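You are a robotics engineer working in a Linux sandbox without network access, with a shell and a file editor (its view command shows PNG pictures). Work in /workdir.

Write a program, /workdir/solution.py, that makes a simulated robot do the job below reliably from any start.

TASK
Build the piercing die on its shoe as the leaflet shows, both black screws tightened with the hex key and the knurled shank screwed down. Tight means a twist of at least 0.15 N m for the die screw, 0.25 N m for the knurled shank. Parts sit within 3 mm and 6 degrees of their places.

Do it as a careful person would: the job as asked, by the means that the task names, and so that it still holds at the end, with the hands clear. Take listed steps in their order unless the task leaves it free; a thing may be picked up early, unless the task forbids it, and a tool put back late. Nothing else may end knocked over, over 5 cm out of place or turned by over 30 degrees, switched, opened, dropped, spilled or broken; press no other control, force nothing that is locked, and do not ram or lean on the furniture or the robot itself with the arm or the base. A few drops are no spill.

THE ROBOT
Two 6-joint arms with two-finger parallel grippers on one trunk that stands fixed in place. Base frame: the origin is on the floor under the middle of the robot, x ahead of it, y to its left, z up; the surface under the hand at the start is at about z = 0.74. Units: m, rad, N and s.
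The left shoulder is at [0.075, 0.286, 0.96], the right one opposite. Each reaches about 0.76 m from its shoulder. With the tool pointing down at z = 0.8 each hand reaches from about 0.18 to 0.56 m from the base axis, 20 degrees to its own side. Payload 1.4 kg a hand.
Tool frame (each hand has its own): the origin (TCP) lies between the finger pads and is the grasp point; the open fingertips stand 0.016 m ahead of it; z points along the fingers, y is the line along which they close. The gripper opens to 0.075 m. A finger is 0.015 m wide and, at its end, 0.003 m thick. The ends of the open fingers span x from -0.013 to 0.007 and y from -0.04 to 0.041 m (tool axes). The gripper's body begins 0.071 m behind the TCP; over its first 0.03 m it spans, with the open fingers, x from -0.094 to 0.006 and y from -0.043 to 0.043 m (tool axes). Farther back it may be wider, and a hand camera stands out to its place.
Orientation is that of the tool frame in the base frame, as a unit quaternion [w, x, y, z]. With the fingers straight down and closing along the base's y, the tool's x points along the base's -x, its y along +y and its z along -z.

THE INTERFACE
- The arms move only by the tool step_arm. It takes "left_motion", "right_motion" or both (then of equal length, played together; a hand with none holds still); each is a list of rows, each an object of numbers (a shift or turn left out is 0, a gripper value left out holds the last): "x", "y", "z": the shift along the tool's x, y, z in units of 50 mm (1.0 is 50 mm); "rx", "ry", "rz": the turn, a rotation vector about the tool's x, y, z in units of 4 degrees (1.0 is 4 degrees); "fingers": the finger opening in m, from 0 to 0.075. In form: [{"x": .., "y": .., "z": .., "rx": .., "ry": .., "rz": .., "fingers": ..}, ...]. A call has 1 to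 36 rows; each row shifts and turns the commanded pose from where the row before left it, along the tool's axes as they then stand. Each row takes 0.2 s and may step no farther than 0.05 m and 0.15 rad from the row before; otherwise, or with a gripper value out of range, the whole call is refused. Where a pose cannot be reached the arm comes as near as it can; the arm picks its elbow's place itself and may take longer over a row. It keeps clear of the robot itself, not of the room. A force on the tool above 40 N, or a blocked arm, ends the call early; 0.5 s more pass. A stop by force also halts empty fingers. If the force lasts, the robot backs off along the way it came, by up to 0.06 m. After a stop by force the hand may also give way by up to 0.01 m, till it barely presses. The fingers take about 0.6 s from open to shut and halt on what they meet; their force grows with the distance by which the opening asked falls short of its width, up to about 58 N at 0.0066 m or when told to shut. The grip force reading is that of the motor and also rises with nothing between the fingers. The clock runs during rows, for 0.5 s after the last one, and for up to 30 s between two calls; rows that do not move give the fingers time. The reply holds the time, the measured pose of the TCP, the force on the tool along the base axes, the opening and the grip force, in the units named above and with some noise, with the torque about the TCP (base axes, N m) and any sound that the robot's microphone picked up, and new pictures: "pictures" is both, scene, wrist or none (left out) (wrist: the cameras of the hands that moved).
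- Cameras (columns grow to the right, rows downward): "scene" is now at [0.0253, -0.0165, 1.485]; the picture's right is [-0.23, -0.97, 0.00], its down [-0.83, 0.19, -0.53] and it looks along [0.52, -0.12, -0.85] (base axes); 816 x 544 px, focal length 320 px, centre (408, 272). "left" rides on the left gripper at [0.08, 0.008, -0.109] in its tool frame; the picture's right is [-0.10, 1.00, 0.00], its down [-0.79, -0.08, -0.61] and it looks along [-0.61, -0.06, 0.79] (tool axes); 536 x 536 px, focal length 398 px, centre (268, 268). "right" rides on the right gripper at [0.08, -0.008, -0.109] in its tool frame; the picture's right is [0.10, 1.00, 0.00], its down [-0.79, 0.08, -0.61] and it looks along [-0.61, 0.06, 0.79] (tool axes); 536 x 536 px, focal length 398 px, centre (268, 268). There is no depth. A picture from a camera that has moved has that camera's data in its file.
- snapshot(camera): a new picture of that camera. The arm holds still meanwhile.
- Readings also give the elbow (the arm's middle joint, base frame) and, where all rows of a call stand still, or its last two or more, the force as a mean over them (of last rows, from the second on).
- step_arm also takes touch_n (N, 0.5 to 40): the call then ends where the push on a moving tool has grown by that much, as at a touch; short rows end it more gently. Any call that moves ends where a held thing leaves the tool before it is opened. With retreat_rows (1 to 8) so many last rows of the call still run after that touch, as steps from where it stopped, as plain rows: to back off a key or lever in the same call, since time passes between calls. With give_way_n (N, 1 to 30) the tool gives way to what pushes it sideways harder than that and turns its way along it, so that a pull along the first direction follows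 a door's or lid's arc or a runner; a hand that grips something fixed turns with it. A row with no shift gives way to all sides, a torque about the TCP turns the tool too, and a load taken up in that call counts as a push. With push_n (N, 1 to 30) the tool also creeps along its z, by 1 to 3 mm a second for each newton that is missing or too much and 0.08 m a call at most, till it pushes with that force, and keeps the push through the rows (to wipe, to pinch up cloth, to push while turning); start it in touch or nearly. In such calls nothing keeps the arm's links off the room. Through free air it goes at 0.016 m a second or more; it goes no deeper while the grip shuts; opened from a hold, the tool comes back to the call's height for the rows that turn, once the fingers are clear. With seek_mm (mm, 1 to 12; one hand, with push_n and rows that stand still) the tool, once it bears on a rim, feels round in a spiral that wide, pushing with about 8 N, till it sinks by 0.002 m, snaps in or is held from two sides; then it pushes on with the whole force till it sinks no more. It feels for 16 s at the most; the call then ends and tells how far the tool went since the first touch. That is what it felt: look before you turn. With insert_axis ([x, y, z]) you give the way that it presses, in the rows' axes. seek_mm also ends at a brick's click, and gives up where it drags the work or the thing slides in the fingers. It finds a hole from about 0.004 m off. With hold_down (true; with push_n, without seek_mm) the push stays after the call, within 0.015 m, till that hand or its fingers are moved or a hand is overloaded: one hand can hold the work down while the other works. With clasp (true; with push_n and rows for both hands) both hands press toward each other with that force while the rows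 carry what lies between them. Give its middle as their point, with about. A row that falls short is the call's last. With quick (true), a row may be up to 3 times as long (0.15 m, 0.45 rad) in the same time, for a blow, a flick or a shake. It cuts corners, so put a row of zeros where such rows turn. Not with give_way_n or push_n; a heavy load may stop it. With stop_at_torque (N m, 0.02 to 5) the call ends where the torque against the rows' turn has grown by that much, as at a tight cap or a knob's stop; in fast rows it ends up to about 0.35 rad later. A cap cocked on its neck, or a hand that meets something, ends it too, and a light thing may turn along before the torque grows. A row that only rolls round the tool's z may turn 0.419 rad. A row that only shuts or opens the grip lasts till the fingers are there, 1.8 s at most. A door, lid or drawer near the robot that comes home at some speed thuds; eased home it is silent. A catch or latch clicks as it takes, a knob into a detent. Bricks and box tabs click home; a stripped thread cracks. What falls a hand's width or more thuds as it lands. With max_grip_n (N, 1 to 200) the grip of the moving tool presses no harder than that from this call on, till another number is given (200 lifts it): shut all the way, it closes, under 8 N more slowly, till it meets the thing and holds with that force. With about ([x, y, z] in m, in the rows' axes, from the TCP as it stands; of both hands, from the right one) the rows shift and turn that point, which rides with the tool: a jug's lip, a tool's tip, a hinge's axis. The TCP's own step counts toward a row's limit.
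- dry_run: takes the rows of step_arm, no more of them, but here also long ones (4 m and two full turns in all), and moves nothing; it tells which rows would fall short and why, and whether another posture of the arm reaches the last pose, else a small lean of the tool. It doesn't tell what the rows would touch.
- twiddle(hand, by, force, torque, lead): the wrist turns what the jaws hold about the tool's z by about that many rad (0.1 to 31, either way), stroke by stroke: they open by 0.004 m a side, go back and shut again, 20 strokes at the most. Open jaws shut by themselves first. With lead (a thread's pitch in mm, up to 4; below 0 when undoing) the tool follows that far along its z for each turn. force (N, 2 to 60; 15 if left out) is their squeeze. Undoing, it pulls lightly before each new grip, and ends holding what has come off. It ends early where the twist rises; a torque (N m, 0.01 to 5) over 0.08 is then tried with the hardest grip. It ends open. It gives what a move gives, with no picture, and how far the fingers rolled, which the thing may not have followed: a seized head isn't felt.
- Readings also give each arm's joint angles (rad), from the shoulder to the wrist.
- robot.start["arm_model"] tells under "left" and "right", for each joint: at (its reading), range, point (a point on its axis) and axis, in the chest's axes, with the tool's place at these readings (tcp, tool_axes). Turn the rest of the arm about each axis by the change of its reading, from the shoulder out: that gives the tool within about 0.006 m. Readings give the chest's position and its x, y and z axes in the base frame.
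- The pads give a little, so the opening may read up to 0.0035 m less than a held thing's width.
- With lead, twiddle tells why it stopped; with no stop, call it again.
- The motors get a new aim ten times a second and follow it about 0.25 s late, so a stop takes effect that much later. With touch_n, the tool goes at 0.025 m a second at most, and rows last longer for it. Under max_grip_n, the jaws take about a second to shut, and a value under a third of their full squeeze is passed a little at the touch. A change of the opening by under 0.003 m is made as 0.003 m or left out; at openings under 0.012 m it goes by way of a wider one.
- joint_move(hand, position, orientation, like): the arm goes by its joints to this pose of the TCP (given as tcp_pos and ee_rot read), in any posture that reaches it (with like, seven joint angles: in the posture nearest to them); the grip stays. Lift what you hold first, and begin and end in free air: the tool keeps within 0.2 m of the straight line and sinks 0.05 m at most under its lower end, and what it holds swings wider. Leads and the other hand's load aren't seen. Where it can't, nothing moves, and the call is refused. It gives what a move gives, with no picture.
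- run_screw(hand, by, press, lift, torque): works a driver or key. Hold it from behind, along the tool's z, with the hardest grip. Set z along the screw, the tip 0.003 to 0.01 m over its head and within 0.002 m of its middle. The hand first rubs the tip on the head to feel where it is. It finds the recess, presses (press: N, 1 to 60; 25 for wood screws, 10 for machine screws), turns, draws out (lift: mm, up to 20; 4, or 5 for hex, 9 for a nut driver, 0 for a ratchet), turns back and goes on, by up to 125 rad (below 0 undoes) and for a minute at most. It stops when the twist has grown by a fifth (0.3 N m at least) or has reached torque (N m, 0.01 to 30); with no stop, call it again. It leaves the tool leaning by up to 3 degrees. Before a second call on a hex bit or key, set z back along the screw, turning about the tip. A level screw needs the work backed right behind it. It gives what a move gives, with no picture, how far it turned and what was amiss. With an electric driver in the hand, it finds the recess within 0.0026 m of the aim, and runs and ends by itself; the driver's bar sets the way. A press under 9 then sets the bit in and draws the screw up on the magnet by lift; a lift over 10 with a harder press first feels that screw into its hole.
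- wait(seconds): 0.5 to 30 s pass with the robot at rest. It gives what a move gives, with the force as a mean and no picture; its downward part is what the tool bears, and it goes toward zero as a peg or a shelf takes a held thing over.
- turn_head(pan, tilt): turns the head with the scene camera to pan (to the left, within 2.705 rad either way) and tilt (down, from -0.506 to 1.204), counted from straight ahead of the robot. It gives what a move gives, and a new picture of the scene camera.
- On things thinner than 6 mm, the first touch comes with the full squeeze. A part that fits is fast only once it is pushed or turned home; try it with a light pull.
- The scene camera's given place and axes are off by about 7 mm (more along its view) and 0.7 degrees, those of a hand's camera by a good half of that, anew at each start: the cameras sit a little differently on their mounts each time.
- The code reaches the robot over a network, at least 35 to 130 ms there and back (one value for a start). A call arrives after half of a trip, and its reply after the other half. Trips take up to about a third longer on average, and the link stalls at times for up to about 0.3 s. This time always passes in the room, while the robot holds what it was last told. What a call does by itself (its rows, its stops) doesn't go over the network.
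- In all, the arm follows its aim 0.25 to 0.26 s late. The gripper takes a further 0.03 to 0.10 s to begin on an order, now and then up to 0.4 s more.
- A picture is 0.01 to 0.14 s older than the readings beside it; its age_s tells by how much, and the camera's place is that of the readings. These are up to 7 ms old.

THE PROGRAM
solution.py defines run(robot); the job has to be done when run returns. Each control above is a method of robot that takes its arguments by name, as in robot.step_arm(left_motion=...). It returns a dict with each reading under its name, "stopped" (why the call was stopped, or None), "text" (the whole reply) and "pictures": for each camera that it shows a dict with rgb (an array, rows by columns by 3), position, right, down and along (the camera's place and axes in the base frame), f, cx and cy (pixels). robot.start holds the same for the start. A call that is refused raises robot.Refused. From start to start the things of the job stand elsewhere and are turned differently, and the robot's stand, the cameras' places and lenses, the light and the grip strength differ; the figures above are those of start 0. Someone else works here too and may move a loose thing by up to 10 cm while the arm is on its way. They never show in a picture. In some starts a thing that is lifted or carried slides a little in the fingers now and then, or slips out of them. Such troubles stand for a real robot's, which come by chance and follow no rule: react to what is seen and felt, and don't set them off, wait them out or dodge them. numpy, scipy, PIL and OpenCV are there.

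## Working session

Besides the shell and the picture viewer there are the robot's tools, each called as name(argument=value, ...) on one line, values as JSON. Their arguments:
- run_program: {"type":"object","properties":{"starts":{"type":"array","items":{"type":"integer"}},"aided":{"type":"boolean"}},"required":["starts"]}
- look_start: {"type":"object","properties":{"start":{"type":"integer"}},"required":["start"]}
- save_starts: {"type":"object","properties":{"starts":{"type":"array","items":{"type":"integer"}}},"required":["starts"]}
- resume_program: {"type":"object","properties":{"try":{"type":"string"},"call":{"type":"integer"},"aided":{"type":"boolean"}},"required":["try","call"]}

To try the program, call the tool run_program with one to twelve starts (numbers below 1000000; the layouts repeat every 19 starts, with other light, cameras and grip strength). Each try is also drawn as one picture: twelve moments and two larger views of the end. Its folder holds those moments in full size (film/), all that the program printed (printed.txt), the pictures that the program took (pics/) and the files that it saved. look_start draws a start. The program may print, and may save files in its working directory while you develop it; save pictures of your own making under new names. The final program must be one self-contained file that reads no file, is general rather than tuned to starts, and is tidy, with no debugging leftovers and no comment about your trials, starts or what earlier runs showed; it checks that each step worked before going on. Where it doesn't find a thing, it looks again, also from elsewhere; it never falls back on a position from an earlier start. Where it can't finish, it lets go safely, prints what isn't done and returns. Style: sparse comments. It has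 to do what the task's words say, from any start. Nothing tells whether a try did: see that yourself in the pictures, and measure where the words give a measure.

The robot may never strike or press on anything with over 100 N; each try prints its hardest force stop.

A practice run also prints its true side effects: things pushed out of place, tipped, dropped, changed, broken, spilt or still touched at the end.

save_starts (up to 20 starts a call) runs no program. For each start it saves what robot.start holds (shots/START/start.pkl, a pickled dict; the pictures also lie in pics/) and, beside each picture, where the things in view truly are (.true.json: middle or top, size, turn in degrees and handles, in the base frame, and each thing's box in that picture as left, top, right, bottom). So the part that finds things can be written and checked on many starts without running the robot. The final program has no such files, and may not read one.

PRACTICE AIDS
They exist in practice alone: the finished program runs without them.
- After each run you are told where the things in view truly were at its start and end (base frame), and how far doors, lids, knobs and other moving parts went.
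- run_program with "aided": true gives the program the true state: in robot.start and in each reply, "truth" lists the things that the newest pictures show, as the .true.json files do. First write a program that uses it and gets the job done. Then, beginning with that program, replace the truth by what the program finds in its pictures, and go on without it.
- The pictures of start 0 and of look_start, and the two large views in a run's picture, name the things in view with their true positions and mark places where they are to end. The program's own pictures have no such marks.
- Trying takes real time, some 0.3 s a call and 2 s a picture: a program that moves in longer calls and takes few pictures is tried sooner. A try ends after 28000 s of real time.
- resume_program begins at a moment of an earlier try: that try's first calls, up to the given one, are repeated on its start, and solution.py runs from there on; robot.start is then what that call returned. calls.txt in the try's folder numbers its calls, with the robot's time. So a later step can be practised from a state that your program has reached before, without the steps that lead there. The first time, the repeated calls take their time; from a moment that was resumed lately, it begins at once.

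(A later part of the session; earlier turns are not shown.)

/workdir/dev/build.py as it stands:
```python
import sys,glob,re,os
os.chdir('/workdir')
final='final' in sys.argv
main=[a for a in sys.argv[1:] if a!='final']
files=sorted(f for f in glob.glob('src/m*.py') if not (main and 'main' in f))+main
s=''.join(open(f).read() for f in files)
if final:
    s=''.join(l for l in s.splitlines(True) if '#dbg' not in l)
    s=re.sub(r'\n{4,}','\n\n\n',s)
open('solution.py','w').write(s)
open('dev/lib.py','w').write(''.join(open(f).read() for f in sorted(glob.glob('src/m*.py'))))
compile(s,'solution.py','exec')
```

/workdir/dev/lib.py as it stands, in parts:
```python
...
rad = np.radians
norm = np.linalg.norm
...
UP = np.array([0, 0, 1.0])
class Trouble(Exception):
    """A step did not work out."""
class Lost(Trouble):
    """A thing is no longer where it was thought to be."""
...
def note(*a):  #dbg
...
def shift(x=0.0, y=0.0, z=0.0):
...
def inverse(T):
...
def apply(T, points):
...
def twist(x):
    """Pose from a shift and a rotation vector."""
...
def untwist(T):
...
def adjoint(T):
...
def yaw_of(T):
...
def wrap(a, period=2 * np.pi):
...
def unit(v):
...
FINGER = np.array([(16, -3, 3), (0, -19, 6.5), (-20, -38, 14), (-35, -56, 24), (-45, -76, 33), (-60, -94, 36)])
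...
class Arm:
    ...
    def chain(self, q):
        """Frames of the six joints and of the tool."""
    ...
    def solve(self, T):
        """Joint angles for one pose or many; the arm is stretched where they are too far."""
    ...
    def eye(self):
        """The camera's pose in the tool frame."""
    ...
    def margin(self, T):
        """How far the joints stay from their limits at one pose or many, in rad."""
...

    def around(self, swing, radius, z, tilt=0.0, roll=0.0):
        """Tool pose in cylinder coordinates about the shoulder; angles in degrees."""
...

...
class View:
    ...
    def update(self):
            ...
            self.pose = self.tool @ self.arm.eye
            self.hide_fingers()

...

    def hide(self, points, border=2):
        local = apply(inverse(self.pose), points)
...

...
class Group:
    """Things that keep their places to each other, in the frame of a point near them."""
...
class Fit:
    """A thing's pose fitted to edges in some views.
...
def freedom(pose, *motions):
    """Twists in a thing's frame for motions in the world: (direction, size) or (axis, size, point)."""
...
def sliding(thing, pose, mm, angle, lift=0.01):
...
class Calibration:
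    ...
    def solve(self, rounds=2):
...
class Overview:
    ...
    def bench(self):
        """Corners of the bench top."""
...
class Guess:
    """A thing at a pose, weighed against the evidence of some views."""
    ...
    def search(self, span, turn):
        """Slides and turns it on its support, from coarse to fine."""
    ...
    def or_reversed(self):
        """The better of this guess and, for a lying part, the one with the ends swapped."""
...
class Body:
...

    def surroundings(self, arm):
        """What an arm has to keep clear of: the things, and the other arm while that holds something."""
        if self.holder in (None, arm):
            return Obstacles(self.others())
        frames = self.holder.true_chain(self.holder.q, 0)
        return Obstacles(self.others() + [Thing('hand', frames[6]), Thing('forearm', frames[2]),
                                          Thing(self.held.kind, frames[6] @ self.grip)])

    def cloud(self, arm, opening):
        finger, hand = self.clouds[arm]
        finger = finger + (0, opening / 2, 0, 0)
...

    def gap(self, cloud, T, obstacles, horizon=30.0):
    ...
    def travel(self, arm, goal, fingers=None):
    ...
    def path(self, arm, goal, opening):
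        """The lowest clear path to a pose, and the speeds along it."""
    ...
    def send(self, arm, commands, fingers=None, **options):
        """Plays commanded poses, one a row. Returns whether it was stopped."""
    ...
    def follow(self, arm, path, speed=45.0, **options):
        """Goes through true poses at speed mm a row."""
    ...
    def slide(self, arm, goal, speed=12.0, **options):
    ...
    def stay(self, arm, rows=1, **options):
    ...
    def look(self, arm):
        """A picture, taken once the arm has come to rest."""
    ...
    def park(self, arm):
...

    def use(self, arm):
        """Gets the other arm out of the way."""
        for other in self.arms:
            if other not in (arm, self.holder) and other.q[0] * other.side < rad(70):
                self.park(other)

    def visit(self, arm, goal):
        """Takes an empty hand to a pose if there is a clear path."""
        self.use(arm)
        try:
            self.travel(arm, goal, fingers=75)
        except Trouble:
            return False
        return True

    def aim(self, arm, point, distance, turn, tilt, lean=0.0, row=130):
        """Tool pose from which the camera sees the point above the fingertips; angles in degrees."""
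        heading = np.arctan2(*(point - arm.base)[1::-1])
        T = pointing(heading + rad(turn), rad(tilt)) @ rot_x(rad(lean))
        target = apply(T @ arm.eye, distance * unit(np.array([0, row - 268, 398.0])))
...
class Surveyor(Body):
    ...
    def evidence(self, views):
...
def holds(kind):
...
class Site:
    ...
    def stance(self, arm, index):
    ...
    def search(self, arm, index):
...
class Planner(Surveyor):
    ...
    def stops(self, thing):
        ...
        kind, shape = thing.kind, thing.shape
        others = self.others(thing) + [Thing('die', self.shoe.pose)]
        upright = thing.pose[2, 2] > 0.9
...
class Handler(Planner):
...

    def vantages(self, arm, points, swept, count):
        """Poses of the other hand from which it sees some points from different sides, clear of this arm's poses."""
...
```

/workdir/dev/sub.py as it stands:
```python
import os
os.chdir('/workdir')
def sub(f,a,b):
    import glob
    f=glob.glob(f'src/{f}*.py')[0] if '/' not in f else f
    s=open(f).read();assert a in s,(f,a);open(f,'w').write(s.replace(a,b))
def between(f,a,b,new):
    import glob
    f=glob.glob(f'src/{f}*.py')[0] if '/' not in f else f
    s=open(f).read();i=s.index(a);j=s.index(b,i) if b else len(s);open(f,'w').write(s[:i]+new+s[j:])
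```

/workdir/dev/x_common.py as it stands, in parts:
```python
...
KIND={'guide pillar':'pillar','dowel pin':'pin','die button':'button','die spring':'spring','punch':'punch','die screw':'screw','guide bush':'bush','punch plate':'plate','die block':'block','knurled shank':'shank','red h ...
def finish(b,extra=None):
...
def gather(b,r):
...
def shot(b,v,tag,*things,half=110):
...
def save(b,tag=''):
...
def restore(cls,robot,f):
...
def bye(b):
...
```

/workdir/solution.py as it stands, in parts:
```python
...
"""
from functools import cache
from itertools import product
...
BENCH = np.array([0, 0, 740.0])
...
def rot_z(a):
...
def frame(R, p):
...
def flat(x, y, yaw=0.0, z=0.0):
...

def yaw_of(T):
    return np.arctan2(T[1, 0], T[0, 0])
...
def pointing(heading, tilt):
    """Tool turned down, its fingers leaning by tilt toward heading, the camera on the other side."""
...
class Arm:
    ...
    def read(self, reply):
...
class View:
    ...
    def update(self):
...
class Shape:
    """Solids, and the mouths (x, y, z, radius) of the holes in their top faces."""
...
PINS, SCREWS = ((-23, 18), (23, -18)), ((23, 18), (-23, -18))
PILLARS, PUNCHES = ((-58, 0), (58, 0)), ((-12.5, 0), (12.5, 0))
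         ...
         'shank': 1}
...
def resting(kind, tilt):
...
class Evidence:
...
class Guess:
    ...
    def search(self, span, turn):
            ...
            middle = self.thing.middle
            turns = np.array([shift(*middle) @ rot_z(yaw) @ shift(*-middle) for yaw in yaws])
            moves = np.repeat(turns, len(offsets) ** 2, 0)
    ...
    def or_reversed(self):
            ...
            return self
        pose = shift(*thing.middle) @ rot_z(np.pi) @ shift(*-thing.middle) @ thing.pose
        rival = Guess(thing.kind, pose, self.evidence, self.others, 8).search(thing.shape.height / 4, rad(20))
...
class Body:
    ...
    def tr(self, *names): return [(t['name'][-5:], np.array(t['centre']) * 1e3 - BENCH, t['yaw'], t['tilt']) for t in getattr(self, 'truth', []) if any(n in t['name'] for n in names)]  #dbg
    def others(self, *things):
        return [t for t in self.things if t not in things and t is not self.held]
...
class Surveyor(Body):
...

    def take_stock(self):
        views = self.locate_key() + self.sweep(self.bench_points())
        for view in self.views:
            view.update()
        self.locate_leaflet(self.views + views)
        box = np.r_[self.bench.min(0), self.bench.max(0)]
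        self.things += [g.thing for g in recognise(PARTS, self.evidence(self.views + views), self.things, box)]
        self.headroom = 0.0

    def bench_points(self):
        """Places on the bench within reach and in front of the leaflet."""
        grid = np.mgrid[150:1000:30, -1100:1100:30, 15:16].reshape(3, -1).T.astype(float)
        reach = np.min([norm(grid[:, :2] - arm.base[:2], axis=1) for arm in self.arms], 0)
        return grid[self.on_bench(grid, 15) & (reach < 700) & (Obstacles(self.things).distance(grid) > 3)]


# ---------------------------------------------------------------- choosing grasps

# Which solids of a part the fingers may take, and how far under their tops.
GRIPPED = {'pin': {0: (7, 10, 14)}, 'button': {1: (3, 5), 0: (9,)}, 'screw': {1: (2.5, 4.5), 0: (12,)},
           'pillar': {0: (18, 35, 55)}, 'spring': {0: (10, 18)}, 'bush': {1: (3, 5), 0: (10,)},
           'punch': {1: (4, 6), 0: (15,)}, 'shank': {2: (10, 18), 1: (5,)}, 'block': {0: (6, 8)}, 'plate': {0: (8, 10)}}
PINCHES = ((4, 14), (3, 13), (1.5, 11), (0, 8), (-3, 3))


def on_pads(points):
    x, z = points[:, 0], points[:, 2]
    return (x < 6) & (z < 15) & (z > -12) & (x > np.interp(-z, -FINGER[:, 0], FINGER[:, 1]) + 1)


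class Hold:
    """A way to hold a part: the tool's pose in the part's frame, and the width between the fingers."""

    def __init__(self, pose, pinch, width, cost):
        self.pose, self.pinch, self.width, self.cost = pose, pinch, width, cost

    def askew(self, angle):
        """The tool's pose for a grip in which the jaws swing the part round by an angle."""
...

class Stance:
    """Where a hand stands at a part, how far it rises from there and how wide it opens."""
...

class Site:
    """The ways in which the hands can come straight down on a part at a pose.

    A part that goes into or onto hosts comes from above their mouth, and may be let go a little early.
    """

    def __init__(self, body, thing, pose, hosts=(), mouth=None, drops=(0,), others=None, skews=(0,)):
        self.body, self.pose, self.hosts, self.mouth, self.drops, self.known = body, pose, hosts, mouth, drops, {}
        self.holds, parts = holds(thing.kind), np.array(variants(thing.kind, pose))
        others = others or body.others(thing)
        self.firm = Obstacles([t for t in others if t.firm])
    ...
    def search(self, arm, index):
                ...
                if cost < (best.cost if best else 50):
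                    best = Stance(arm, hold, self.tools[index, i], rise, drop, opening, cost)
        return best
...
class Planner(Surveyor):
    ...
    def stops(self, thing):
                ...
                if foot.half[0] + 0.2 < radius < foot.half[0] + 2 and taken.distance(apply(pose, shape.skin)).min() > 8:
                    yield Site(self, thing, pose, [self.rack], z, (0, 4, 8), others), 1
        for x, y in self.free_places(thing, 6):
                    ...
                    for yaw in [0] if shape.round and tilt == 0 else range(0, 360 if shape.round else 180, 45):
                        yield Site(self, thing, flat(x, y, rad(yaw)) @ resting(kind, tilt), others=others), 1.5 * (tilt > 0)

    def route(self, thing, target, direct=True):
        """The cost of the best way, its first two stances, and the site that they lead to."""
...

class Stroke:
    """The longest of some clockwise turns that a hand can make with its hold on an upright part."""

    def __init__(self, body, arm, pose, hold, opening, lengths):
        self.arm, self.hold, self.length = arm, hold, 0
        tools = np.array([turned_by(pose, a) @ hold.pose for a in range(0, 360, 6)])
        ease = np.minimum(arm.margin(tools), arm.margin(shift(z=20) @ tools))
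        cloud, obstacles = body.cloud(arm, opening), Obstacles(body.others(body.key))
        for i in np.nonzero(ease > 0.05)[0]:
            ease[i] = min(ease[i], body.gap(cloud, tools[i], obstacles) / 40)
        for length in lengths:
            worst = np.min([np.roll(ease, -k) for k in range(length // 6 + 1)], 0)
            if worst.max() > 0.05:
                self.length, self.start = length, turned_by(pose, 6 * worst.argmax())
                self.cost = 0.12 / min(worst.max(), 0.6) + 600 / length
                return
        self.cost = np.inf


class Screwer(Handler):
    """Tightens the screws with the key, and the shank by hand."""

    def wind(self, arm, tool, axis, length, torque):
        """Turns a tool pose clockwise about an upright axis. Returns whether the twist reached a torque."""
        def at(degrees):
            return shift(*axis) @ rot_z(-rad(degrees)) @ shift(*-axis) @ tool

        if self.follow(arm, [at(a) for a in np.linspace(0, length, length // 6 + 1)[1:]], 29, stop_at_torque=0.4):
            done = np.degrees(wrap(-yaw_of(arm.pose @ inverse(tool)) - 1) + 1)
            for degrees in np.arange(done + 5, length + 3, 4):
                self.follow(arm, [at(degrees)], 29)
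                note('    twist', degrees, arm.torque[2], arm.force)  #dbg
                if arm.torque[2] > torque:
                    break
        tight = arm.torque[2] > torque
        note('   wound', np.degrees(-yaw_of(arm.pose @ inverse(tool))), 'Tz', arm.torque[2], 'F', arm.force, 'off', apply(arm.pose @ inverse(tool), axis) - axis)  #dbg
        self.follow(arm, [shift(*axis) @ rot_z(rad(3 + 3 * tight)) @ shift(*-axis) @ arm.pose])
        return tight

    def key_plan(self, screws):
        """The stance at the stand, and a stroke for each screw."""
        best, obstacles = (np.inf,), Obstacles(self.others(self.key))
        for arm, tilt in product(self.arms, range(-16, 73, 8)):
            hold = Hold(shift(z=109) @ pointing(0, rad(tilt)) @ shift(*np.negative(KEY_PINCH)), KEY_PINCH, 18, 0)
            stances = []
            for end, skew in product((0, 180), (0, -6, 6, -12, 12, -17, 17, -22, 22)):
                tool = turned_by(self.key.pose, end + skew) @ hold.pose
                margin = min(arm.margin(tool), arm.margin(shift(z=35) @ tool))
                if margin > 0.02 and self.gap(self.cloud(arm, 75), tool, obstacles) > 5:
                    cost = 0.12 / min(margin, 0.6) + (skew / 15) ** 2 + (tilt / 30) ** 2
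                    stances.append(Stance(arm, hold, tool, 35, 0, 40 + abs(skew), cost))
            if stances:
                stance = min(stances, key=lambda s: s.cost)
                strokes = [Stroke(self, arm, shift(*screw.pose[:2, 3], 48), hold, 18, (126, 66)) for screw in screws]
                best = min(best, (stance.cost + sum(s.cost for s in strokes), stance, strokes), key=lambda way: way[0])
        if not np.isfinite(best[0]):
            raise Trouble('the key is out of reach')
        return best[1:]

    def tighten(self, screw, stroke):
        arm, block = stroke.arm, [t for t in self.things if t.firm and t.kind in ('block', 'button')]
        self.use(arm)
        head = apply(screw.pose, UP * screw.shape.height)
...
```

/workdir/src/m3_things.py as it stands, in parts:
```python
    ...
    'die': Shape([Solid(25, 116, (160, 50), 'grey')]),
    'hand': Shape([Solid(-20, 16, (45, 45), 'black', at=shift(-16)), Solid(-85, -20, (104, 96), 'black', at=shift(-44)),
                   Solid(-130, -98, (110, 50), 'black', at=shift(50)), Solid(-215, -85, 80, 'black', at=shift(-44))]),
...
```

```bash
cd /workdir
cat > src/m8_hands.py <<'EOF'


# ---------------------------------------------------------------- watching one hand with the other

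class Watcher(Planner):
    """Measures a part against its hosts with both hand cameras."""

    def partner(self, arm):
        return self.arms[arm is self.arms[0]]

    def vantages(self, arm, points, swept):
        """Poses of the other hand, clear of this one's poses, that give some points a second line of sight."""
        observer = self.partner(arm)
        limbs = Obstacles([limb for T in swept for limb in arm.limbs(T)])
        obstacles, screen = Obstacles(self.others()), Obstacles(self.others() + arm.limbs(arm.pose)[:1])
        cloud, middle, poses = self.cloud(observer, 75), points.mean(0), []
        for _ in range(3000):
            T = self.aim(observer, middle, *self.random.uniform((170, -110, -25, -25), (480, 110, 20, 25)), row=150)
            if (observer.margin(T) > 0.05 and not screen.hidden(points, (T @ observer.eye)[:3, 3]).any()
                    and self.gap(cloud, T, obstacles) > 20 and self.gap(cloud, T, limbs) > 25):
                forearm = observer.limbs(T)[1]
                if limbs.distance(apply(forearm.pose, forearm.shape.skin)).min() > 20:
                    poses.append(T)
                    if len(poses) == 100:
                        break
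        if not poses:
            return []
        own = arm.pose @ arm.eye
        rays = np.array([own, *(T @ observer.eye for T in poses)])[:, :3, 3] - middle
        sights = unit(rays) / norm(rays, axis=1)[:, None] * np.sqrt(np.clip(4 * unit(rays)[:, 2:], 0.1, 1))
        worth = abs(np.cross(sights[:, None], sights)[..., 2])
        local = apply(inverse(own), points)
        sees = (abs(local[:, :2] / local[:, 2:]) < 0.6).all() and not obstacles.hidden(points, own[:3, 3]).any()
        worth[0] *= 2 * sees
        worth[:, 0] = 0
        pair = np.unravel_index(worth.argmax(), worth.shape)
        note('  vantages', len(poses), [(int(i > 0), round(norm(rays[i])), round(np.degrees(np.arctan2(*rays[i, 1::-1]))), round(np.degrees(np.arcsin(unit(rays[i])[2])))) for i in pair])  #dbg
        return [poses[i - 1] for i in pair if i]

    def observe(self, arm, vantages, hosts, point):
        """Views of both hands, each set right by the hosts. The vantages are visited back and forth."""
        observer = self.partner(arm)
        views = [self.look(arm)]
        if self.held:
            self.check_grip(views[0])
        for T in vantages:
            if norm(observer.pose[:3, 3] - T[:3, 3]) < 10 or self.approach(observer, T):
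                views.append(self.look(observer))
        vantages.reverse()
        group, good = Group(hosts, point), []
        for view in views:
            others = self.things + arm.limbs(arm.pose)[:view.arm is not arm]
            fit = Fit([view], group, group.pose, np.diag([2.5, 2.5, 1.2, 0.005, 0.005, 0.005]), others, (7, 4, 2, 2))
            note('   host', view.arm.name, fit.share, fit.count, untwist(inverse(group.pose) @ fit.pose) * [1, 1, 1, 57, 57, 57])  #dbg
            if fit.share > 0.45 and fit.count > 20:
                view.pose = group.pose @ inverse(fit.pose) @ view.pose
                good.append(view)
            else: shot(self, view, 'nohost', *hosts)  #dbg
        return good

    def check_grip(self, view):
        """Sets right how the part sits in the fingers."""
        thing = self.held
        pinch = adjoint(inverse(self.grip) @ shift(z=8))
        fit = Fit([view], thing, view.tool @ self.grip, pinch @ np.diag([1.2, 0.5, 1.2, 0.005, 0.006, 0.005]),
                  self.others(), (5, 3, 2, 2))
        note('   in hand', fit.share, fit.count, fit.moved * [1.2, .5, 1.2, .29, .34, .29] if fit.share else '', view.width)  #dbg
        if fit.share > 0.4:
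            self.grip = inverse(view.tool) @ fit.pose
        thing.pose = view.tool @ self.grip

    def track(self, views, offset):
        """Sets right how the held thing leans. Returns how far it is from where its arm has it."""
        arm, thing = self.holder, self.held
        pose, pinch = shift(*offset) @ arm.pose @ self.grip, arm.pose[:3, 3] + offset
        turns = [(arm.pose[:3, i], size, pinch) for i, size in enumerate((0.005, 0.03, 0.005))]
        if views:
            fit = Fit(views, thing, pose, freedom(pose, *[(axis, 2.5) for axis in np.eye(3)], *turns),
                      self.others() + arm.limbs(arm.pose)[:len(views) > 1 and 0], (7, 4, 2, 2))
            if fit.share > 0.4:
                offset = apply(fit.pose, inverse(self.grip)[:3, 3]) - arm.pose[:3, 3]
                self.grip = inverse(arm.pose) @ shift(*-offset) @ fit.pose
            note('   track', fit.share, fit.count, offset, np.degrees(fit.moved[3:] * (0.005, 0.03, 0.005)) if fit.share else '')  #dbg
        thing.pose = shift(*offset) @ arm.pose @ self.grip
        for view in views: shot(self, view, 'track', thing)  #dbg
        return offset


# ---------------------------------------------------------------- handling parts

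# Where a part is tried when it lands on the rim of its hole.
PECKS = [(0, 0)] + [(r * np.cos(a), r * np.sin(a)) for r, count in ((2.5, 6), (5, 10))
                    for a in np.arange(count) * 2 * np.pi / count + r]


class Handler(Watcher):
    """Picks parts up and sets them down."""

    def descend(self, arm, goal, point, heights, tolerance=5.0):
        """Steps down through heights above a pose, steering a point of the tool back over its place.

        Returns the pose that has to be asked for to get there.
        """
        trim = np.zeros(3)
        for _ in range(3):
            for z in heights:
                self.slide(arm, shift(*trim + z * UP) @ goal, 10)
                miss = apply(goal, point) + z * UP - apply(arm.pose, point)
                trim += 0.7 * np.clip(miss, -4, 4)
            note('   miss', miss)  #dbg
            if norm(miss[:2]) < tolerance:
                break
        return shift(*trim) @ goal

    def press_down(self, arm, goal, point, step=6.0):
        """Lowers the tool to a pose, or till it bears on something. Returns how far a point of it is short."""
        level = apply(goal, point)[2]
        while True:
            height = max(apply(arm.pose, point)[2] - level - step, -1)
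            stopped = self.follow(arm, [shift(z=height) @ goal], 3)
            short = apply(arm.pose, point)[2] - level
            if stopped or height == -1 or short > height + 0.7 * step:
                note('   down', short, height, apply(arm.pose, point)[:2] - apply(goal, point)[:2], 'F', arm.force)  #dbg
                return short

    def spot(self, thing, view):
        """Finds a part anew near where it was."""
        others = self.others(thing)
        guess = Guess(thing.kind, thing.pose, self.evidence([view]), others).search(8, rad(16)).or_reversed()
        pose = guess.thing.pose
        fit = Fit([view], thing, pose, sliding(thing, pose, 1.5, 0.05, 0.5), others, (4, 3, 2, 2))
        note('  spot', thing.kind, 'q', guess.quality, guess.cover, 'share', fit.share, fit.count, guess.thing.middle - thing.middle, fit.moved if fit.share else '')  #dbg
        shot(self, view, 'spot', Thing(thing.kind, fit.pose if fit.share > 0.4 else pose))  #dbg
        if guess.quality < 0.25 and fit.share < 0.6:
            raise Lost(thing, 'is not where it was')
        thing.pose = fit.pose if fit.share > 0.4 else pose

    def pick(self, thing, stance):
        arm, hold = stance.arm, stance.hold
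        variant = inverse(thing.pose) @ stance.part
        self.use(arm)
        self.travel(arm, shift(z=stance.rise) @ stance.tool, min(stance.opening + 20, 75))
        self.spot(thing, self.look(arm))
        thing.pose = thing.pose @ variant
        goal = thing.pose @ hold.pose
        if norm(goal[:3, :3] - stance.tool[:3, :3]) > 0.7:
            raise Trouble(f'the {thing.kind} lies otherwise than it seemed')
        self.slide(arm, shift(z=stance.rise) @ goal, fingers=stance.opening)
        self.descend(arm, goal, (0, 0, 10), (min(stance.rise, 20), 10, 4, 0))
        self.stay(arm, 1, fingers=0)
        note('  grip', arm.width, hold.width, untwist(inverse(goal) @ arm.pose) * [1, 1, 1, 57, 57, 57])  #dbg
        if not -3.6 < arm.width - hold.width < 1:
            self.let_go(arm, stance)
            raise Lost(thing, 'did not come between the fingers')
        slip = untwist(inverse(arm.pose) @ goal) * (1, 0, 1, 0, 1, 0)
        self.holder, self.held, self.grip, self.clamp = arm, thing, twist(slip) @ inverse(hold.pose), arm.width
        self.slide(arm, shift(z=max(stance.rise, 35)) @ goal, 8)

    def let_go(self, arm, stance):
        if self.held:
            self.send(arm, [shift(z=1) @ arm.reading])
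            self.held.pose = arm.pose @ self.grip
        self.holder = self.held = None
        self.stay(arm, 1, fingers=stance.opening)
        self.slide(arm, shift(z=stance.rise) @ arm.pose)

    def lay_down(self, stance):
        """Sets the held part on the bench."""
        arm = stance.arm
        self.travel(arm, shift(z=stance.rise) @ stance.part @ inverse(self.grip))
        self.check_grip(self.look(arm))
        self.press_down(arm, self.descend(arm, stance.part @ inverse(self.grip), self.grip[:3, 3], (9, 4)), self.grip[:3, 3])
        self.let_go(arm, stance)

    def insert(self, stance, site):
        """Puts the held part into or onto its hosts. Returns the vantages from which that was watched."""
        arm, mouth = stance.arm, np.r_[site.pose[:2, 3], site.mouth]
        depth, hover = site.mouth - site.pose[2, 3], shift(z=stance.rise) @ stance.part @ inverse(self.grip)
        self.use(arm)
        self.travel(arm, hover)
        vantages = self.vantages(arm, mouth + np.outer((4, 12), UP), [hover, stance.tool])
        offset = np.zeros(3)
        for attempt, (x, y) in enumerate(PECKS):
            if attempt % 7 == 0:
                offset = self.track(self.observe(arm, vantages, site.hosts, mouth), offset)
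            foot = self.grip[:3, 3]
            goal = shift(*(x, y, 0) - offset) @ stance.part @ inverse(self.grip)
            goal = self.descend(arm, goal, foot, depth + np.array((9, 5, 2.5)), 1.5)
            short = stance.drop + self.press_down(arm, shift(z=stance.drop) @ goal, foot)
            if short < max(depth - 6, stance.drop + 2.5):
                return vantages
            note('  PECK', x, y, short)  #dbg
            self.slide(arm, shift(z=depth + 10) @ goal)
        raise Trouble(f'the {self.held.kind} does not go in')

    def inspect(self, thing, site, arm, vantages):
        """Measures how a part sits that has been let go."""
        views = self.observe(arm, vantages, site.hosts, np.r_[site.pose[:2, 3], site.mouth])
        others = self.others(thing) + arm.limbs(arm.pose)[:0]
        poses = [shift(z=z) @ site.pose for z in np.arange(0, site.mouth - site.pose[2, 3] + 3, 4)]
        fits = [Fit(views, thing, T, sliding(thing, T, 1.5, 0.02, 2), others, (4, 3, 2, 2)) for T in poses if views]
        best = max(fits, key=lambda fit: fit.share * fit.count ** 0.25, default=None)
        if best: note('  inspect', thing.kind, best.share, best.count, best.pose[:3, 3] - site.pose[:3, 3], np.degrees(wrap(yaw_of(best.pose) - yaw_of(site.pose))), [round(f.share, 2) for f in fits][:6])  #dbg
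        for view in views: shot(self, view, 'seat', Thing(thing.kind, best.pose))  #dbg
        return best
EOF
PYTHONPATH=dev python - <<'EOF'
from sub import *
sub('m1_',"    def around(self","""    def limbs(self, T):
        \"\"\"The hand and the forearm for a tool pose.\"\"\"
        return [Thing('hand', T), Thing('forearm', self.chain(self.solve(T))[2])]

    def around(self""")
between('m5_','    def surroundings(','    def cloud(','''    def surroundings(self, arm):
        """What an arm has to keep clear of: the things, the other arm and what that holds."""
        other = self.partner(arm)
        load = [Thing(self.held.kind, other.pose @ self.grip)] if self.holder is other else []
        return Obstacles(self.others() + other.limbs(other.pose) + load)

    def partner(self, arm):
        return self.arms[arm is self.arms[0]]

''')
between('m5_','    def use(','    def aim(','''    def use(self, arm):
        """Gets the other arm out of the way."""
        other = self.partner(arm)
        if other is not self.holder and other.q[0] * other.side < rad(70):
            self.park(other)

    def approach(self, arm, goal):
        """Takes an empty hand to a pose if there is a clear path."""
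        try:
            self.travel(arm, goal, fingers=75)
        except Trouble:
            return False
        return True

    def visit(self, arm, goal):
        self.use(arm)
        return self.approach(arm, goal)

''')
between('m8_','    def partner(','    def vantages(','')
sub('m8_',"self.others() + arm.limbs(arm.pose)[:len(views) > 1 and 0], (7","self.others(), (7")
sub('m8_',"others = self.others(thing) + arm.limbs(arm.pose)[:0]","others = self.others(thing)")
sub('m8_',"""            others = self.things + arm.limbs(arm.pose)[:view.arm is not arm]
            fit = Fit([view], group, group.pose, np.diag([2.5, 2.5, 1.2, 0.005, 0.005, 0.005]), others, (7, 4, 2, 2))""","""            if view.arm is observer:
                view.hide_hand(arm)
            fit = Fit([view], group, group.pose, np.diag([2.5, 2.5, 1.2, 0.005, 0.005, 0.005]), self.things, (7, 4, 2, 2))""")
between('m2_','            self.hide_fingers()','    def hide(','''            self.hide_fingers(self.tool, self.width)
            self.hide(apply(self.tool, list(product((7,), (-150, 150), (-54, -105)))), 4)

    def hide_fingers(self, tool, width):
        for side in (-1, 1):
            slices = [[(x, side * (width / 2 + y), z) for x, y in ((7, 0), (7, thick), (low, 0))]
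                      for z, low, thick in FINGER]
            for a, b in zip(slices, slices[1:]):
                self.hide(apply(tool, a + b), 4)

    def hide_hand(self, arm):
        self.hide_fingers(arm.pose, arm.width)
        for solid in SHAPES['hand'].solids[1:]:
            self.hide(apply(arm.pose, solid.vertices))

''')
sub('m3_',"Solid(-85, -20, (104, 96), 'black', at=shift(-44)),","Solid(-85, -45, (104, 96), 'black', at=shift(-44)),")
sub('m3_',"Solid(-20, 16, (45, 45), 'black', at=shift(-16))","Solid(-45, 16, (60, 70), 'black', at=shift(-23))")
EOF
grep -n "'hand'" -A2 src/m3_things.py
```

```text
128:    'hand': Shape([Solid(-45, 16, (60, 70), 'black', at=shift(-23)), Solid(-85, -45, (104, 96), 'black', at=shift(-44)),
129-                   Solid(-130, -98, (110, 50), 'black', at=shift(50)), Solid(-215, -85, 80, 'black', at=shift(-44))]),
130-    'forearm': Shape([Solid(0, 330, 100, 'grey', at=shift(z=55) @ rot_y(np.pi / 2))]),
```

```bash
cd /workdir && PYTHONPATH=dev python - <<'EOF'
from sub import *
sub('m3_',"""    'hand': Shape([Solid(-45, 16, (60, 70), 'black', at=shift(-23)), Solid(-85, -45, (104, 96), 'black', at=shift(-44)),
                   Solid(-130, -98, (110, 50), 'black', at=shift(50)), Solid(-215, -85, 80, 'black', at=shift(-44))]),""",
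"""    'hand': Shape([Solid(-85, -45, (104, 96), 'black', at=shift(-44)), Solid(-215, -85, 80, 'black', at=shift(-44)),
                   Solid(-130, -98, (110, 50), 'black', at=shift(50))]),
    'fingers': Shape([Solid(-45, 16, (60, 70), 'black', at=shift(-23))]),""")
sub('m2_',"SHAPES['hand'].solids[1:]","SHAPES['hand'].solids")
sub('m1_',"""The hand and the forearm for a tool pose.\"\"\"
        return [Thing('hand', T), Thing('forearm', self.chain(self.solve(T))[2])]""","""The hand, the forearm and the fingers for a tool pose.\"\"\"
        return [Thing('hand', T), Thing('forearm', self.chain(self.solve(T))[2]), Thing('fingers', T)]""")
# stances know their site
between('m7_','class Stance:','class Site:','''class Seat:
    """A pose for a part: on a flat top, or in or on hosts, which it meets at the height of their mouth."""

    def __init__(self, pose, hosts=(), mouth=None):
        self.pose, self.hosts, self.mouth = pose, hosts, mouth

    @property
    def entry(self):
        return np.r_[self.pose[:2, 3], self.mouth]


class Stance:
    """Where a hand stands at a seat, how far it rises from there, how early it lets go and how wide it opens."""

    def __init__(self, seat, arm, hold, tool, rise, drop, opening, cost):
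        self.seat, self.arm, self.hold, self.tool, self.part = seat, arm, hold, tool, tool @ inverse(hold.pose)
        self.rise, self.drop, self.opening, self.cost = rise, drop, opening, cost


''')
between('m7_','class Site:','        others = others or','''class Site:
    """The ways in which the hands can come straight down on a part in a seat."""

    def __init__(self, body, thing, seat, drops=(0,), others=None, skews=(0,)):
        self.body, self.seat, self.drops, self.known = body, seat, drops, {}
        pose, mouth = seat.pose, seat.mouth
        self.holds, parts = holds(thing.kind), np.array(variants(thing.kind, pose))
''')
sub('m7_',"Stance(arm, hold, self.tools[index, i]","Stance(self.seat, arm, hold, self.tools[index, i]")
sub('m7_',"Site(self, thing, pose, [self.rack], z, (0, 4, 8), others), 1","Site(self, thing, Seat(pose, [self.rack], z), (0, 4, 8), others), 1")
sub('m7_',"yield Site(self, thing, flat(x, y, rad(yaw)) @ resting(kind, tilt), others=others), 1.5 * (tilt > 0)",
"""seat = Seat(flat(x, y, rad(yaw)) @ resting(kind, tilt))
                        yield Site(self, thing, seat, others=others), 1.5 * (tilt > 0)""")
between('m7_','    def route(',None,'''    def seat_of(self, thing):
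        for holder in (self.rack, self.stand):
            if Obstacles([holder]).distance(thing.pose[None, :3, 3])[0] < -2:
                return Seat(thing.pose, [holder], 25)
        return Seat(thing.pose)

    def route(self, thing, target, direct=True):
        """The cost of the best way and the stances of its first leg."""
        source = Site(self, thing, self.seat_of(thing))
        if source.best_cost() > 7:
            source = Site(self, thing, source.seat, skews=(0, -0.2, 0.2))
        best = direct and transfer(source, target) or (90.0, None, None)
        floor = source.best_cost() + target.best_cost() + 5
        for site, risk in self.stops(thing) if best[0] > floor else ():
            spent = 3 + risk
            if first := transfer(source, site, min(best[0] - spent - 2.5, 40)):
                second = transfer(site, target, min(best[0] - spent - first[0], 40))
                if (total := spent + first[0] + (second[0] if second else 45)) < best[0]:
                    best = (total, *first[1:])
        return best

    def cut_off(self, thing):
        """Whether the growing die would get between the hands and a part."""
        others, seat = [t for t in self.others(thing) if t.firm], self.seat_of(thing)
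        return (Site(self, thing, seat, others=others + [Thing('die', self.shoe.pose)]).best_cost()
                > Site(self, thing, seat, others=others).best_cost() + 2.5)
''')
between('m8_','    def insert(',None,'''    def insert(self, stance):
        """Puts the held part into or onto its hosts. Returns the vantages from which that was watched."""
        arm, seat = stance.arm, stance.seat
        depth, hover = seat.mouth - seat.pose[2, 3], shift(z=stance.rise) @ stance.part @ inverse(self.grip)
        self.travel(arm, hover)
        vantages = self.vantages(arm, seat.entry + np.outer((4, 12), UP), [hover, stance.tool])
        offset = np.zeros(3)
        for attempt, (x, y) in enumerate(PECKS):
            if attempt % 7 == 0:
                offset = self.track(self.observe(arm, vantages, seat), offset)
            foot = self.grip[:3, 3]
            goal = shift(*(x, y, 0) - offset) @ stance.part @ inverse(self.grip)
            goal = self.descend(arm, goal, foot, depth + np.array((9, 5, 2.5)), 1.5)
            short = stance.drop + self.press_down(arm, shift(z=stance.drop) @ goal, foot)
            if short < max(depth - 6, stance.drop + 2.5):
                return vantages
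            note('  PECK', x, y, short)  #dbg
            self.slide(arm, shift(z=depth + 10) @ goal)
        raise Trouble(f'the {self.held.kind} does not go in')

    def set_down(self, stance):
        """Brings the held part to a seat and lets go. Returns how far from it the part is then seen."""
        thing, arm, seat = self.held, stance.arm, stance.seat
        self.use(arm)
        if seat.hosts:
            vantages = self.insert(stance)
        else:
            self.travel(arm, shift(z=stance.rise) @ stance.part @ inverse(self.grip))
            self.check_grip(self.look(arm))
            foot = self.grip[:3, 3]
            self.press_down(arm, self.descend(arm, stance.part @ inverse(self.grip), foot, (9, 4)), foot)
        self.let_go(arm, stance)
        thing.pose = seat.pose
        if seat.hosts:
            self.inspect(thing, seat, arm, vantages)

    def inspect(self, thing, seat, arm, vantages):
        """Measures how a part sits that has been let go."""
        views = self.observe(arm, vantages, seat)
        poses = [shift(z=z) @ seat.pose for z in np.arange(0, seat.mouth - seat.pose[2, 3] + 3, 4)]
        fits = [Fit(views, thing, T, sliding(thing, T, 1.5, 0.02, 2), self.others(thing), (4, 3, 2, 2)) for T in poses if views]
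        best = max(fits, key=lambda fit: fit.share * fit.count ** 0.25, default=None)
        if best: note('  inspect', thing.kind, best.share, best.count, best.pose[:3, 3] - seat.pose[:3, 3], np.degrees(wrap(yaw_of(best.pose) - yaw_of(seat.pose))), [round(float(f.share), 2) for f in fits][:6], self.near(thing))  #dbg
        for view in views: shot(self, view, 'seat', Thing(thing.kind, best.pose))  #dbg
        if best and best.share > 0.4 and not thing.shape.round:
            thing.pose = best.pose
''')
between('m8_','    def lay_down(','    def insert(','')
sub('m8_',"def observe(self, arm, vantages, hosts, point):","def observe(self, arm, vantages, seat):")
sub('m8_',"each set right by the hosts.","each set right by a seat's hosts.")
sub('m8_',"Group(hosts, point), []","Group(seat.hosts, seat.entry), []")
sub('m8_',"'nohost', *hosts)","'nohost', *seat.hosts)")
sub('m5_',"    def others(self, *things):","    def near(self, t): return min([(np.array(x['centre']) * 1e3 - BENCH - t.middle, x['yaw'], x['tilt']) for x in getattr(self, 'truth', []) if KIND.get(x['name']) == t.kind], key=lambda x: norm(x[0]), default='')  #dbg\n    def others(self, *things):")
between('m6_','    def take_stock(','    def bench_points(','''    def take_stock(self):
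        views = self.locate_key() + self.sweep(self.bench_points())
        for view in self.views:
            view.update()
        self.locate_leaflet(self.views + views)
        self.identify(self.views + views, np.r_[self.bench.min(0), self.bench.max(0)], (None,))
        for _ in range(2):
            if self.missing():
                self.search(self.shoe.middle, np.inf, 0)
        self.headroom = 0.0

    def missing(self):
        return Counter(PARTS) - Counter(t.kind for t in self.things)

    def identify(self, views, box, supports):
        evidence = [Evidence(view, self.bench, self.things) for view in views]
        self.things += [g.thing for g in recognise(self.missing(), evidence, self.things, box, supports)]

    def search(self, centre, radius, doubt):
        """Looks around a point for the missing parts, and for those that were thought to lie within doubt of it."""
        self.things = [t for t in self.things if t in self.fixed() or norm((t.middle - centre)[:2]) >= doubt]
        supports = [t for t in self.things if t.top and norm((t.middle - centre)[:2]) < radius + 100]
        points = np.vstack([self.bench_points(), *(apply(t.pose, t.shape.skin[-16:] * (0.7, 0.7, 0)) + UP * 35 for t in supports)])
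        headroom, self.headroom = self.headroom, max(self.headroom, 75)
        views = self.sweep(points[norm((points - centre)[:, :2], axis=1) < radius + 30], 2.2)
        self.headroom = headroom
        box = np.r_[np.maximum(self.bench.min(0), centre[:2] - radius - 60), np.minimum(self.bench.max(0), centre[:2] + radius + 60)]
        self.identify(views, box, (None, *supports))

    def find_again(self, thing):
        self.things.remove(thing)
        for radius, doubt in ((130, 130), (300, 130), (np.inf, 0), (np.inf, np.inf)):
            self.search(thing.middle, radius, doubt)
            if not self.missing():
                return

''')
sub('m0_',"from functools","from collections import Counter\nfrom functools")
between('m8b_','class Stroke:','class Screwer(','''class Stroke:
    """The longest of some clockwise turns that a hand can make with its hold on an upright part."""

    def __init__(self, body, thing, pose, arm, hold, opening, lengths):
        self.arm, self.hold, self.length, self.cost = arm, hold, 0, np.inf
        tools = np.array([turned_by(pose, a) @ hold.pose for a in range(0, 360, 6)])
        ease = np.minimum(arm.margin(tools), arm.margin(shift(z=20) @ tools))
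        cloud, obstacles = body.cloud(arm, opening), Obstacles(body.others(thing))
        for i in np.nonzero(ease > 0.05)[0]:
            ease[i] = min(ease[i], body.gap(cloud, tools[i], obstacles) / 40)
        for length in lengths:
            worst = np.min([np.roll(ease, -k) for k in range(length // 6 + 1)], 0)
            if worst.max() > 0.05:
                self.length, self.start = length, turned_by(pose, 6 * worst.argmax())
                self.cost = 0.12 / min(worst.max(), 0.6) + 600 / length
                break


''')
between('m8b_','    def wind(',None,'''    def wind(self, arm, tool, axis, length, torque):
        """Turns a tool pose clockwise about an upright axis. Returns whether the twist reached a torque."""
        path = [about(axis, -rad(a)) @ tool for a in range(6, length + 1, 6)]
        log = []  #dbg
        if self.follow(arm, path, 29, stop_at_torque=0.4):
            for angle in np.arange(wrap(-yaw_of(arm.pose @ inverse(tool)) - 1) + 1.09, rad(length + 3), 0.07):
                self.follow(arm, [about(axis, -angle) @ tool], 29)
                log.append(round(float(arm.torque[2]), 2))  #dbg
                if arm.torque[2] > torque:
                    break
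        tight = arm.torque[2] > torque
        note('   wound', np.degrees(-yaw_of(arm.pose @ inverse(tool))), 'Tz', arm.torque[2], log[:12], 'F', arm.force, 'off', apply(arm.pose @ inverse(tool), axis) - axis)  #dbg
        self.follow(arm, [about(axis, rad(3 + 3 * tight)) @ arm.pose])
        return tight

    def swing_back(self, arm, tool, axis):
        angle = wrap(yaw_of(tool @ inverse(arm.pose)) - 2) + 2
        self.follow(arm, [about(axis, a) @ tool for a in np.linspace(-angle, 0, 16)])

    def key_plan(self, screws):
        """The stance at the stand, and a stroke for each screw."""
        best, obstacles = (np.inf,), Obstacles(self.others(self.key))
        for arm, tilt in product(self.arms, range(-16, 73, 8)):
            hold = Hold(shift(z=109) @ pointing(0, rad(tilt)) @ shift(*np.negative(KEY_PINCH)), KEY_PINCH, 18, 0)
            stances = []
            for end, skew in product((0, 180), (0, -6, 6, -12, 12, -17, 17, -22, 22)):
                seat = Seat(turned_by(self.key.pose, end + skew), [self.stand], 25)
                tool = seat.pose @ hold.pose
                margin = min(arm.margin(tool), arm.margin(shift(z=35) @ tool))
                if margin > 0.02 and self.gap(self.cloud(arm, 75), tool, obstacles) > 5:
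                    cost = 0.12 / min(margin, 0.6) + (skew / 15) ** 2 + (tilt / 30) ** 2
                    stances.append(Stance(seat, arm, hold, tool, 35, 0, 40 + abs(skew), cost))
            if stances:
                stance = min(stances, key=lambda s: s.cost)
                strokes = [Stroke(self, self.key, shift(*s.pose[:2, 3], 48), arm, hold, 18, (126, 66)) for s in screws]
                best = min(best, (stance.cost + sum(s.cost for s in strokes), stance, strokes), key=lambda way: way[0])
        if not np.isfinite(best[0]):
            raise Trouble('the key is out of reach')
        note('key plan', best[0], best[1].arm.name, 'tilt', np.degrees(np.arccos(-best[1].hold.pose[2, 2])), best[1].opening - 40, [s.length for s in best[2]])  #dbg
        return best[1:]

    def tighten(self, screw, stroke):
        """Sets the key into a screw and turns it, stroke by stroke."""
        arm, upright = stroke.arm, frame(stroke.start[:3, :3], 0)
        seat = Seat(screw.pose, [t for t in self.things if t.firm and t.kind in ('block', 'button')], 50)
        head = apply(screw.pose, UP * screw.shape.height)
        self.use(arm)
        self.travel(arm, shift(*head + 10 * UP) @ upright @ inverse(self.grip))
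        swept = [turned_by(stroke.start, a) @ stroke.hold.pose for a in np.linspace(0, stroke.length, 7)]
        vantages = self.vantages(arm, head + np.outer((1, 15, 50), UP), swept)
        offset = np.zeros(3)
        for _ in range(4000 // stroke.length):
            views = self.observe(arm, vantages, seat)
            offset = self.track(views, offset)
            fit = Fit(views, screw, screw.pose, sliding(screw, screw.pose, 0.3, 0.001, 1),
                      self.others(screw) + [self.key], (4, 3, 2, 2)) if views else None
            if fit and fit.share > 0.4:
                screw.pose = fit.pose
            head, tip = apply(screw.pose, UP * screw.shape.height), self.grip[:3, 3]
            note('  head', head, fit and fit.share, fit and fit.count, self.near(screw), self.near(self.key))  #dbg
            goal = shift(*head - offset) @ upright @ inverse(self.grip)
            tool = shift(z=-4) @ self.descend(arm, goal, tip, (7, 4.5, 2.5), 0.8)
            self.follow(arm, [tool], 3)
            note('   in', apply(arm.pose, tip) - apply(goal, tip), arm.force)  #dbg
            tight = self.wind(arm, tool, apply(tool, tip), stroke.length, 0.45)
            self.slide(arm, shift(z=14) @ arm.pose, 7)
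            if tight:
                return
            self.swing_back(arm, shift(z=14) @ tool, head)
        raise Trouble('a screw does not get tight')

    def screw_down(self, shank):
        """Turns the standing shank by its knurled rim till it is tight."""
        strokes = [Stroke(self, shank, shift(z=-3) @ shank.pose, arm, hold, 58, range(168, 40, -18)) for arm in self.arms
                   for hold in holds('shank') if hold.width == 44 and hold.pinch[2] in (8, 11) and hold.pose[2, 2] < -0.3]
        stroke = min(strokes, key=lambda s: s.cost + s.hold.cost + 3 * s.hold.pose[2, 2])
        if not stroke.length:
            raise Trouble('the shank is out of reach')
        arm, axis, tool = stroke.arm, shank.pose[:3, 3], shift(z=3) @ stroke.start @ stroke.hold.pose
        note('stroke', arm.name, stroke.length, stroke.cost, stroke.hold.pinch, 'tilt', np.degrees(np.arccos(-stroke.hold.pose[2, 2])))  #dbg
        self.use(arm)
        self.travel(arm, shift(z=50) @ tool, 58)
        for count in range(3000 // stroke.length):
            goal = shift(z=-min(count * PITCH * stroke.length / 360, 5)) @ tool
            self.slide(arm, goal)
            self.stay(arm, 1, fingers=0)
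            note('  grip', arm.width, apply(arm.pose @ inverse(goal), axis) - axis, self.near(shank))  #dbg
            tight = self.wind(arm, shift(z=-2) @ goal, axis, stroke.length, 0.55)
            self.stay(arm, 1, fingers=58)
            if tight:
                return self.slide(arm, shift(z=50) @ arm.pose)
            self.swing_back(arm, goal, axis)
        raise Trouble('the shank does not get tight')
''')
sub('m0_',"def yaw_of(","def about(point, angle):\n    \"\"\"A turn about the upright line through a point.\"\"\"\n    return shift(*point) @ rot_z(angle) @ shift(*-point)\n\n\ndef yaw_of(")
sub('m4d_',"shift(*middle) @ rot_z(yaw) @ shift(*-middle)","about(middle, yaw)")
sub('m4d_',"shift(*thing.middle) @ rot_z(np.pi) @ shift(*-thing.middle)","about(thing.middle, np.pi)")
EOF
cat > src/m9_build.py <<'EOF'


# ---------------------------------------------------------------- the job

# The leaflet's steps: part, its places on the shoe, height of its foot there, height of the mouth that it meets,
# how early it may be let go, and the parts by which it is aimed.
STEPS = (('pin', PINS, 5, 25, (0, 3, 6), ('shoe',)),
         ('block', ((0, 0),), 25, 40, (0, 3), ('shoe', 'pin')),
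         ('button', PUNCHES, 25, 41, (0, 3, 6), ('block',)),
         ('screw', SCREWS, 24.5, 41, (0, 3, 6), ('block', 'button')),
         ('pillar', PILLARS, 5.5, 25, (0,), ('shoe', 'block')),
         ('spring', PILLARS, 25, 116, (0, 8, 16), ('pillar',)),
         ('plate', ((0, 0),), 75, 116, (0,), ('shoe', 'pillar')),
         ('bush', PILLARS, 75, 116, (0, 3, 6), ('pillar',)),
         ('punch', PUNCHES, 56, 93, (0, 4, 8), ('plate',)),
         ('shank', ((0, 0),), 92.5, 103, (0,), ('plate', 'punch')))


class Builder(Screwer):
    """Works through the leaflet."""

    def __init__(self, robot):
        super().__init__(robot)
        self.jobs = []
        for step in STEPS:
            self.jobs += [(f'fit a {step[0]}', 'fit', (step, place)) for place in step[1]]
            if step[0] == 'screw':
                self.jobs.append(('tighten the screws with the key', 'tighten_screws', ()))
        self.jobs.append(('screw the shank down', 'tighten_shank', ()))

    def parts(self, kind, firm):
        return [t for t in self.things if t.kind == kind and t.firm == firm]

    def site(self, step, place):
        kind, _, foot, mouth, drops, hosts = step
        pose = self.shoe.pose @ shift(*place, foot)
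        if kind in ('punch', 'shank'):
            plate = self.parts('plate', True)[0].pose
            pose = flat(*plate[:2, 3], yaw_of(plate)) @ shift(*place, foot)
        hosts = [t for t in self.things if t.firm and t.kind in hosts]
        if kind in ('spring', 'bush'):
            hosts = [min(hosts, key=lambda t: norm((t.middle - pose[:3, 3])[:2]))]
        return Site(self, Thing(kind, pose), Seat(pose, hosts, mouth), drops)

    def carry(self, thing, source, target):
        """Takes a part from one stance to another. Returns whether that worked."""
        note(thing.kind, 'plan', source.arm.name, source.cost, target.cost, 'tilt', round(np.degrees(np.arctan2(source.hold.pose[0, 2], -source.hold.pose[2, 2]))), source.hold.pose[:3, 3], 'drop', target.drop, thing.middle, 'to', target.seat.pose[:3, 3])  #dbg
        try:
            self.pick(thing, source)
            self.set_down(target)
            return True
        except Lost as lost:
            note('LOST', lost)  #dbg
            self.find_again(lost.thing)
        except Trouble as trouble:
            note('TROUBLE', trouble)  #dbg
            if self.held:
                self.set_down(source)
        return False

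    def fit(self, step, place):
        kind = step[0]
        for _ in range(8):
            if not self.parts(kind, False):
                self.search(self.shoe.middle, np.inf, 0)
            site = self.site(step, place)
            ways = [(*self.route(thing, site), thing) for thing in self.parts(kind, False)]
            _, source, target, thing = min(ways, key=lambda way: way[0], default=(0, None, None, None))
            if not source:
                raise Trouble(f'no {kind} is within reach')
            if self.carry(thing, source, target) and target.seat is site.seat:
                thing.firm = True
                return
        raise Trouble(f'the {kind} could not be fitted')

    def tighten_screws(self):
        screws = self.parts('screw', True)
        stance, strokes = self.key_plan(screws)
        self.pick(self.key, stance)
        save(self)  #dbg
        for screw, stroke in zip(screws, strokes):
            self.tighten(screw, stroke)
            save(self)  #dbg
        self.set_down(stance)

    def tighten_shank(self):
        self.screw_down(self.parts('shank', True)[0])

    def fetch_early(self):
        """Brings forward the parts that the die would cut off."""
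        for kind, places, foot, mouth, drops, _ in STEPS[5:]:
            for thing in self.parts(kind, False):
                if thing in self.things and self.cut_off(thing):
                    fixed = [t for t in self.things if t.firm]
                    site = Site(self, thing, Seat(self.shoe.pose @ shift(*places[0], foot), (), mouth), drops, fixed)
                    _, source, target = self.route(thing, site, False)
                    if source:
                        self.carry(thing, source, target)

    def prepare(self):
        self.find_fixtures()
        gather(self, self.reply)  #dbg
        self.calibrate()
        self.map_bench()
        self.take_stock()
        self.fetch_early()

    def build(self):
        while self.jobs:
            save(self, self.jobs[0][0])  #dbg
            _, method, arguments = self.jobs[0]
            getattr(self, method)(*arguments)
            self.jobs.pop(0)
EOF
cat > dev/x_f.py <<'EOF'

def run(robot):
    R=open('/workdir/dev/RESUME').read().strip()
    if R: b=restore(Builder,robot,R)
    else: b=Builder(robot)
    t0=time.time()
    try:
        if not R: b.prepare();finish(b)
        b.build()
    except Trouble as e:
        print('GAVE UP',e,b.jobs[0][0]);note('GAVE UP',e);save(b)
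    if not b.held: bye(b)
    print('calls',b.calls,'real',round(time.time()-t0),'cpu',round(time.process_time()))
EOF
: > dev/RESUME
python dev/build.py dev/x_common.py dev/x_f.py; python -m pyflakes solution.py 2>/dev/null | head; grep -n "Site(\|Stance(" src/*.py | wc -l
```

```text
10
```

run_program(starts=[1], aided=true)

```text
start 1: the program ran to its end; ended at 541 s after 406 calls; force stops 0; side effects: none; picture: runs/040_start1/film.png
truly, at the start (base frame, m): guide pillar middle [0.493, 0.22, 0.801], turned -90.0 degrees; dowel pin middle [0.571, 0.049, 0.757], turned -74.0 degrees; die button middle [0.655, 0.178, 0.752], turned 39.0 degrees; die spring middle [0.592, -0.161, 0.765], turned 62.0 degrees; punch middle [0.355, -0.022, 0.764], turned 161.0 degrees; guide pillar middle [0.493, 0.17, 0.801], turned -90.0 degrees; dowel pin middle [0.605, 0.137, 0.757], turned 37.0 degrees; die button middle [0.375, 0.023, 0.752], turned -173.0 degrees; die spring middle [0.535, -0.288, 0.765], turned 70.0 degrees; guide bush middle [0.48, -0.378, 0.753], turned -77.0 degrees; punch middle [0.273, -0.118, 0.764], turned -120.0 degrees; die block middle [0.356, -0.33, 0.748], turned 153.0 degrees; punch plate middle [0.361, -0.175, 0.749], turned 80.0 degrees; die screw middle [0.599, -0.094, 0.745], turned 7.0 degrees; die screw middle [0.57, 0.097, 0.745], turned -115.0 degrees; knurled shank middle [0.651, 0.09, 0.759], turned 116.0 degrees
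truly, at the end (base frame, m): dowel pin middle [0.44, -0.133, 0.762], turned -89.0 degrees; die button middle [0.458, -0.097, 0.778], turned -7.0 degrees; die spring middle [0.592, -0.161, 0.765], turned 62.0 degrees; guide bush middle [0.35, -0.593, 0.753], turned 149.0 degrees; dowel pin middle [0.476, -0.087, 0.762], turned -23.0 degrees; die button middle [0.458, -0.122, 0.778], turned 158.0 degrees; die block middle [0.458, -0.11, 0.773], turned -90.0 degrees; punch plate middle [0.361, -0.175, 0.749], turned 80.0 degrees; die screw middle [0.476, -0.133, 0.779], turned -72.0 degrees; die screw middle [0.44, -0.087, 0.779], turned 164.0 degrees; knurled shank middle [0.651, 0.09, 0.759], turned 116.0 degrees
GAVE UP the key is not where it was tighten the screws with the key
calls 405 real 286 cpu 58
```

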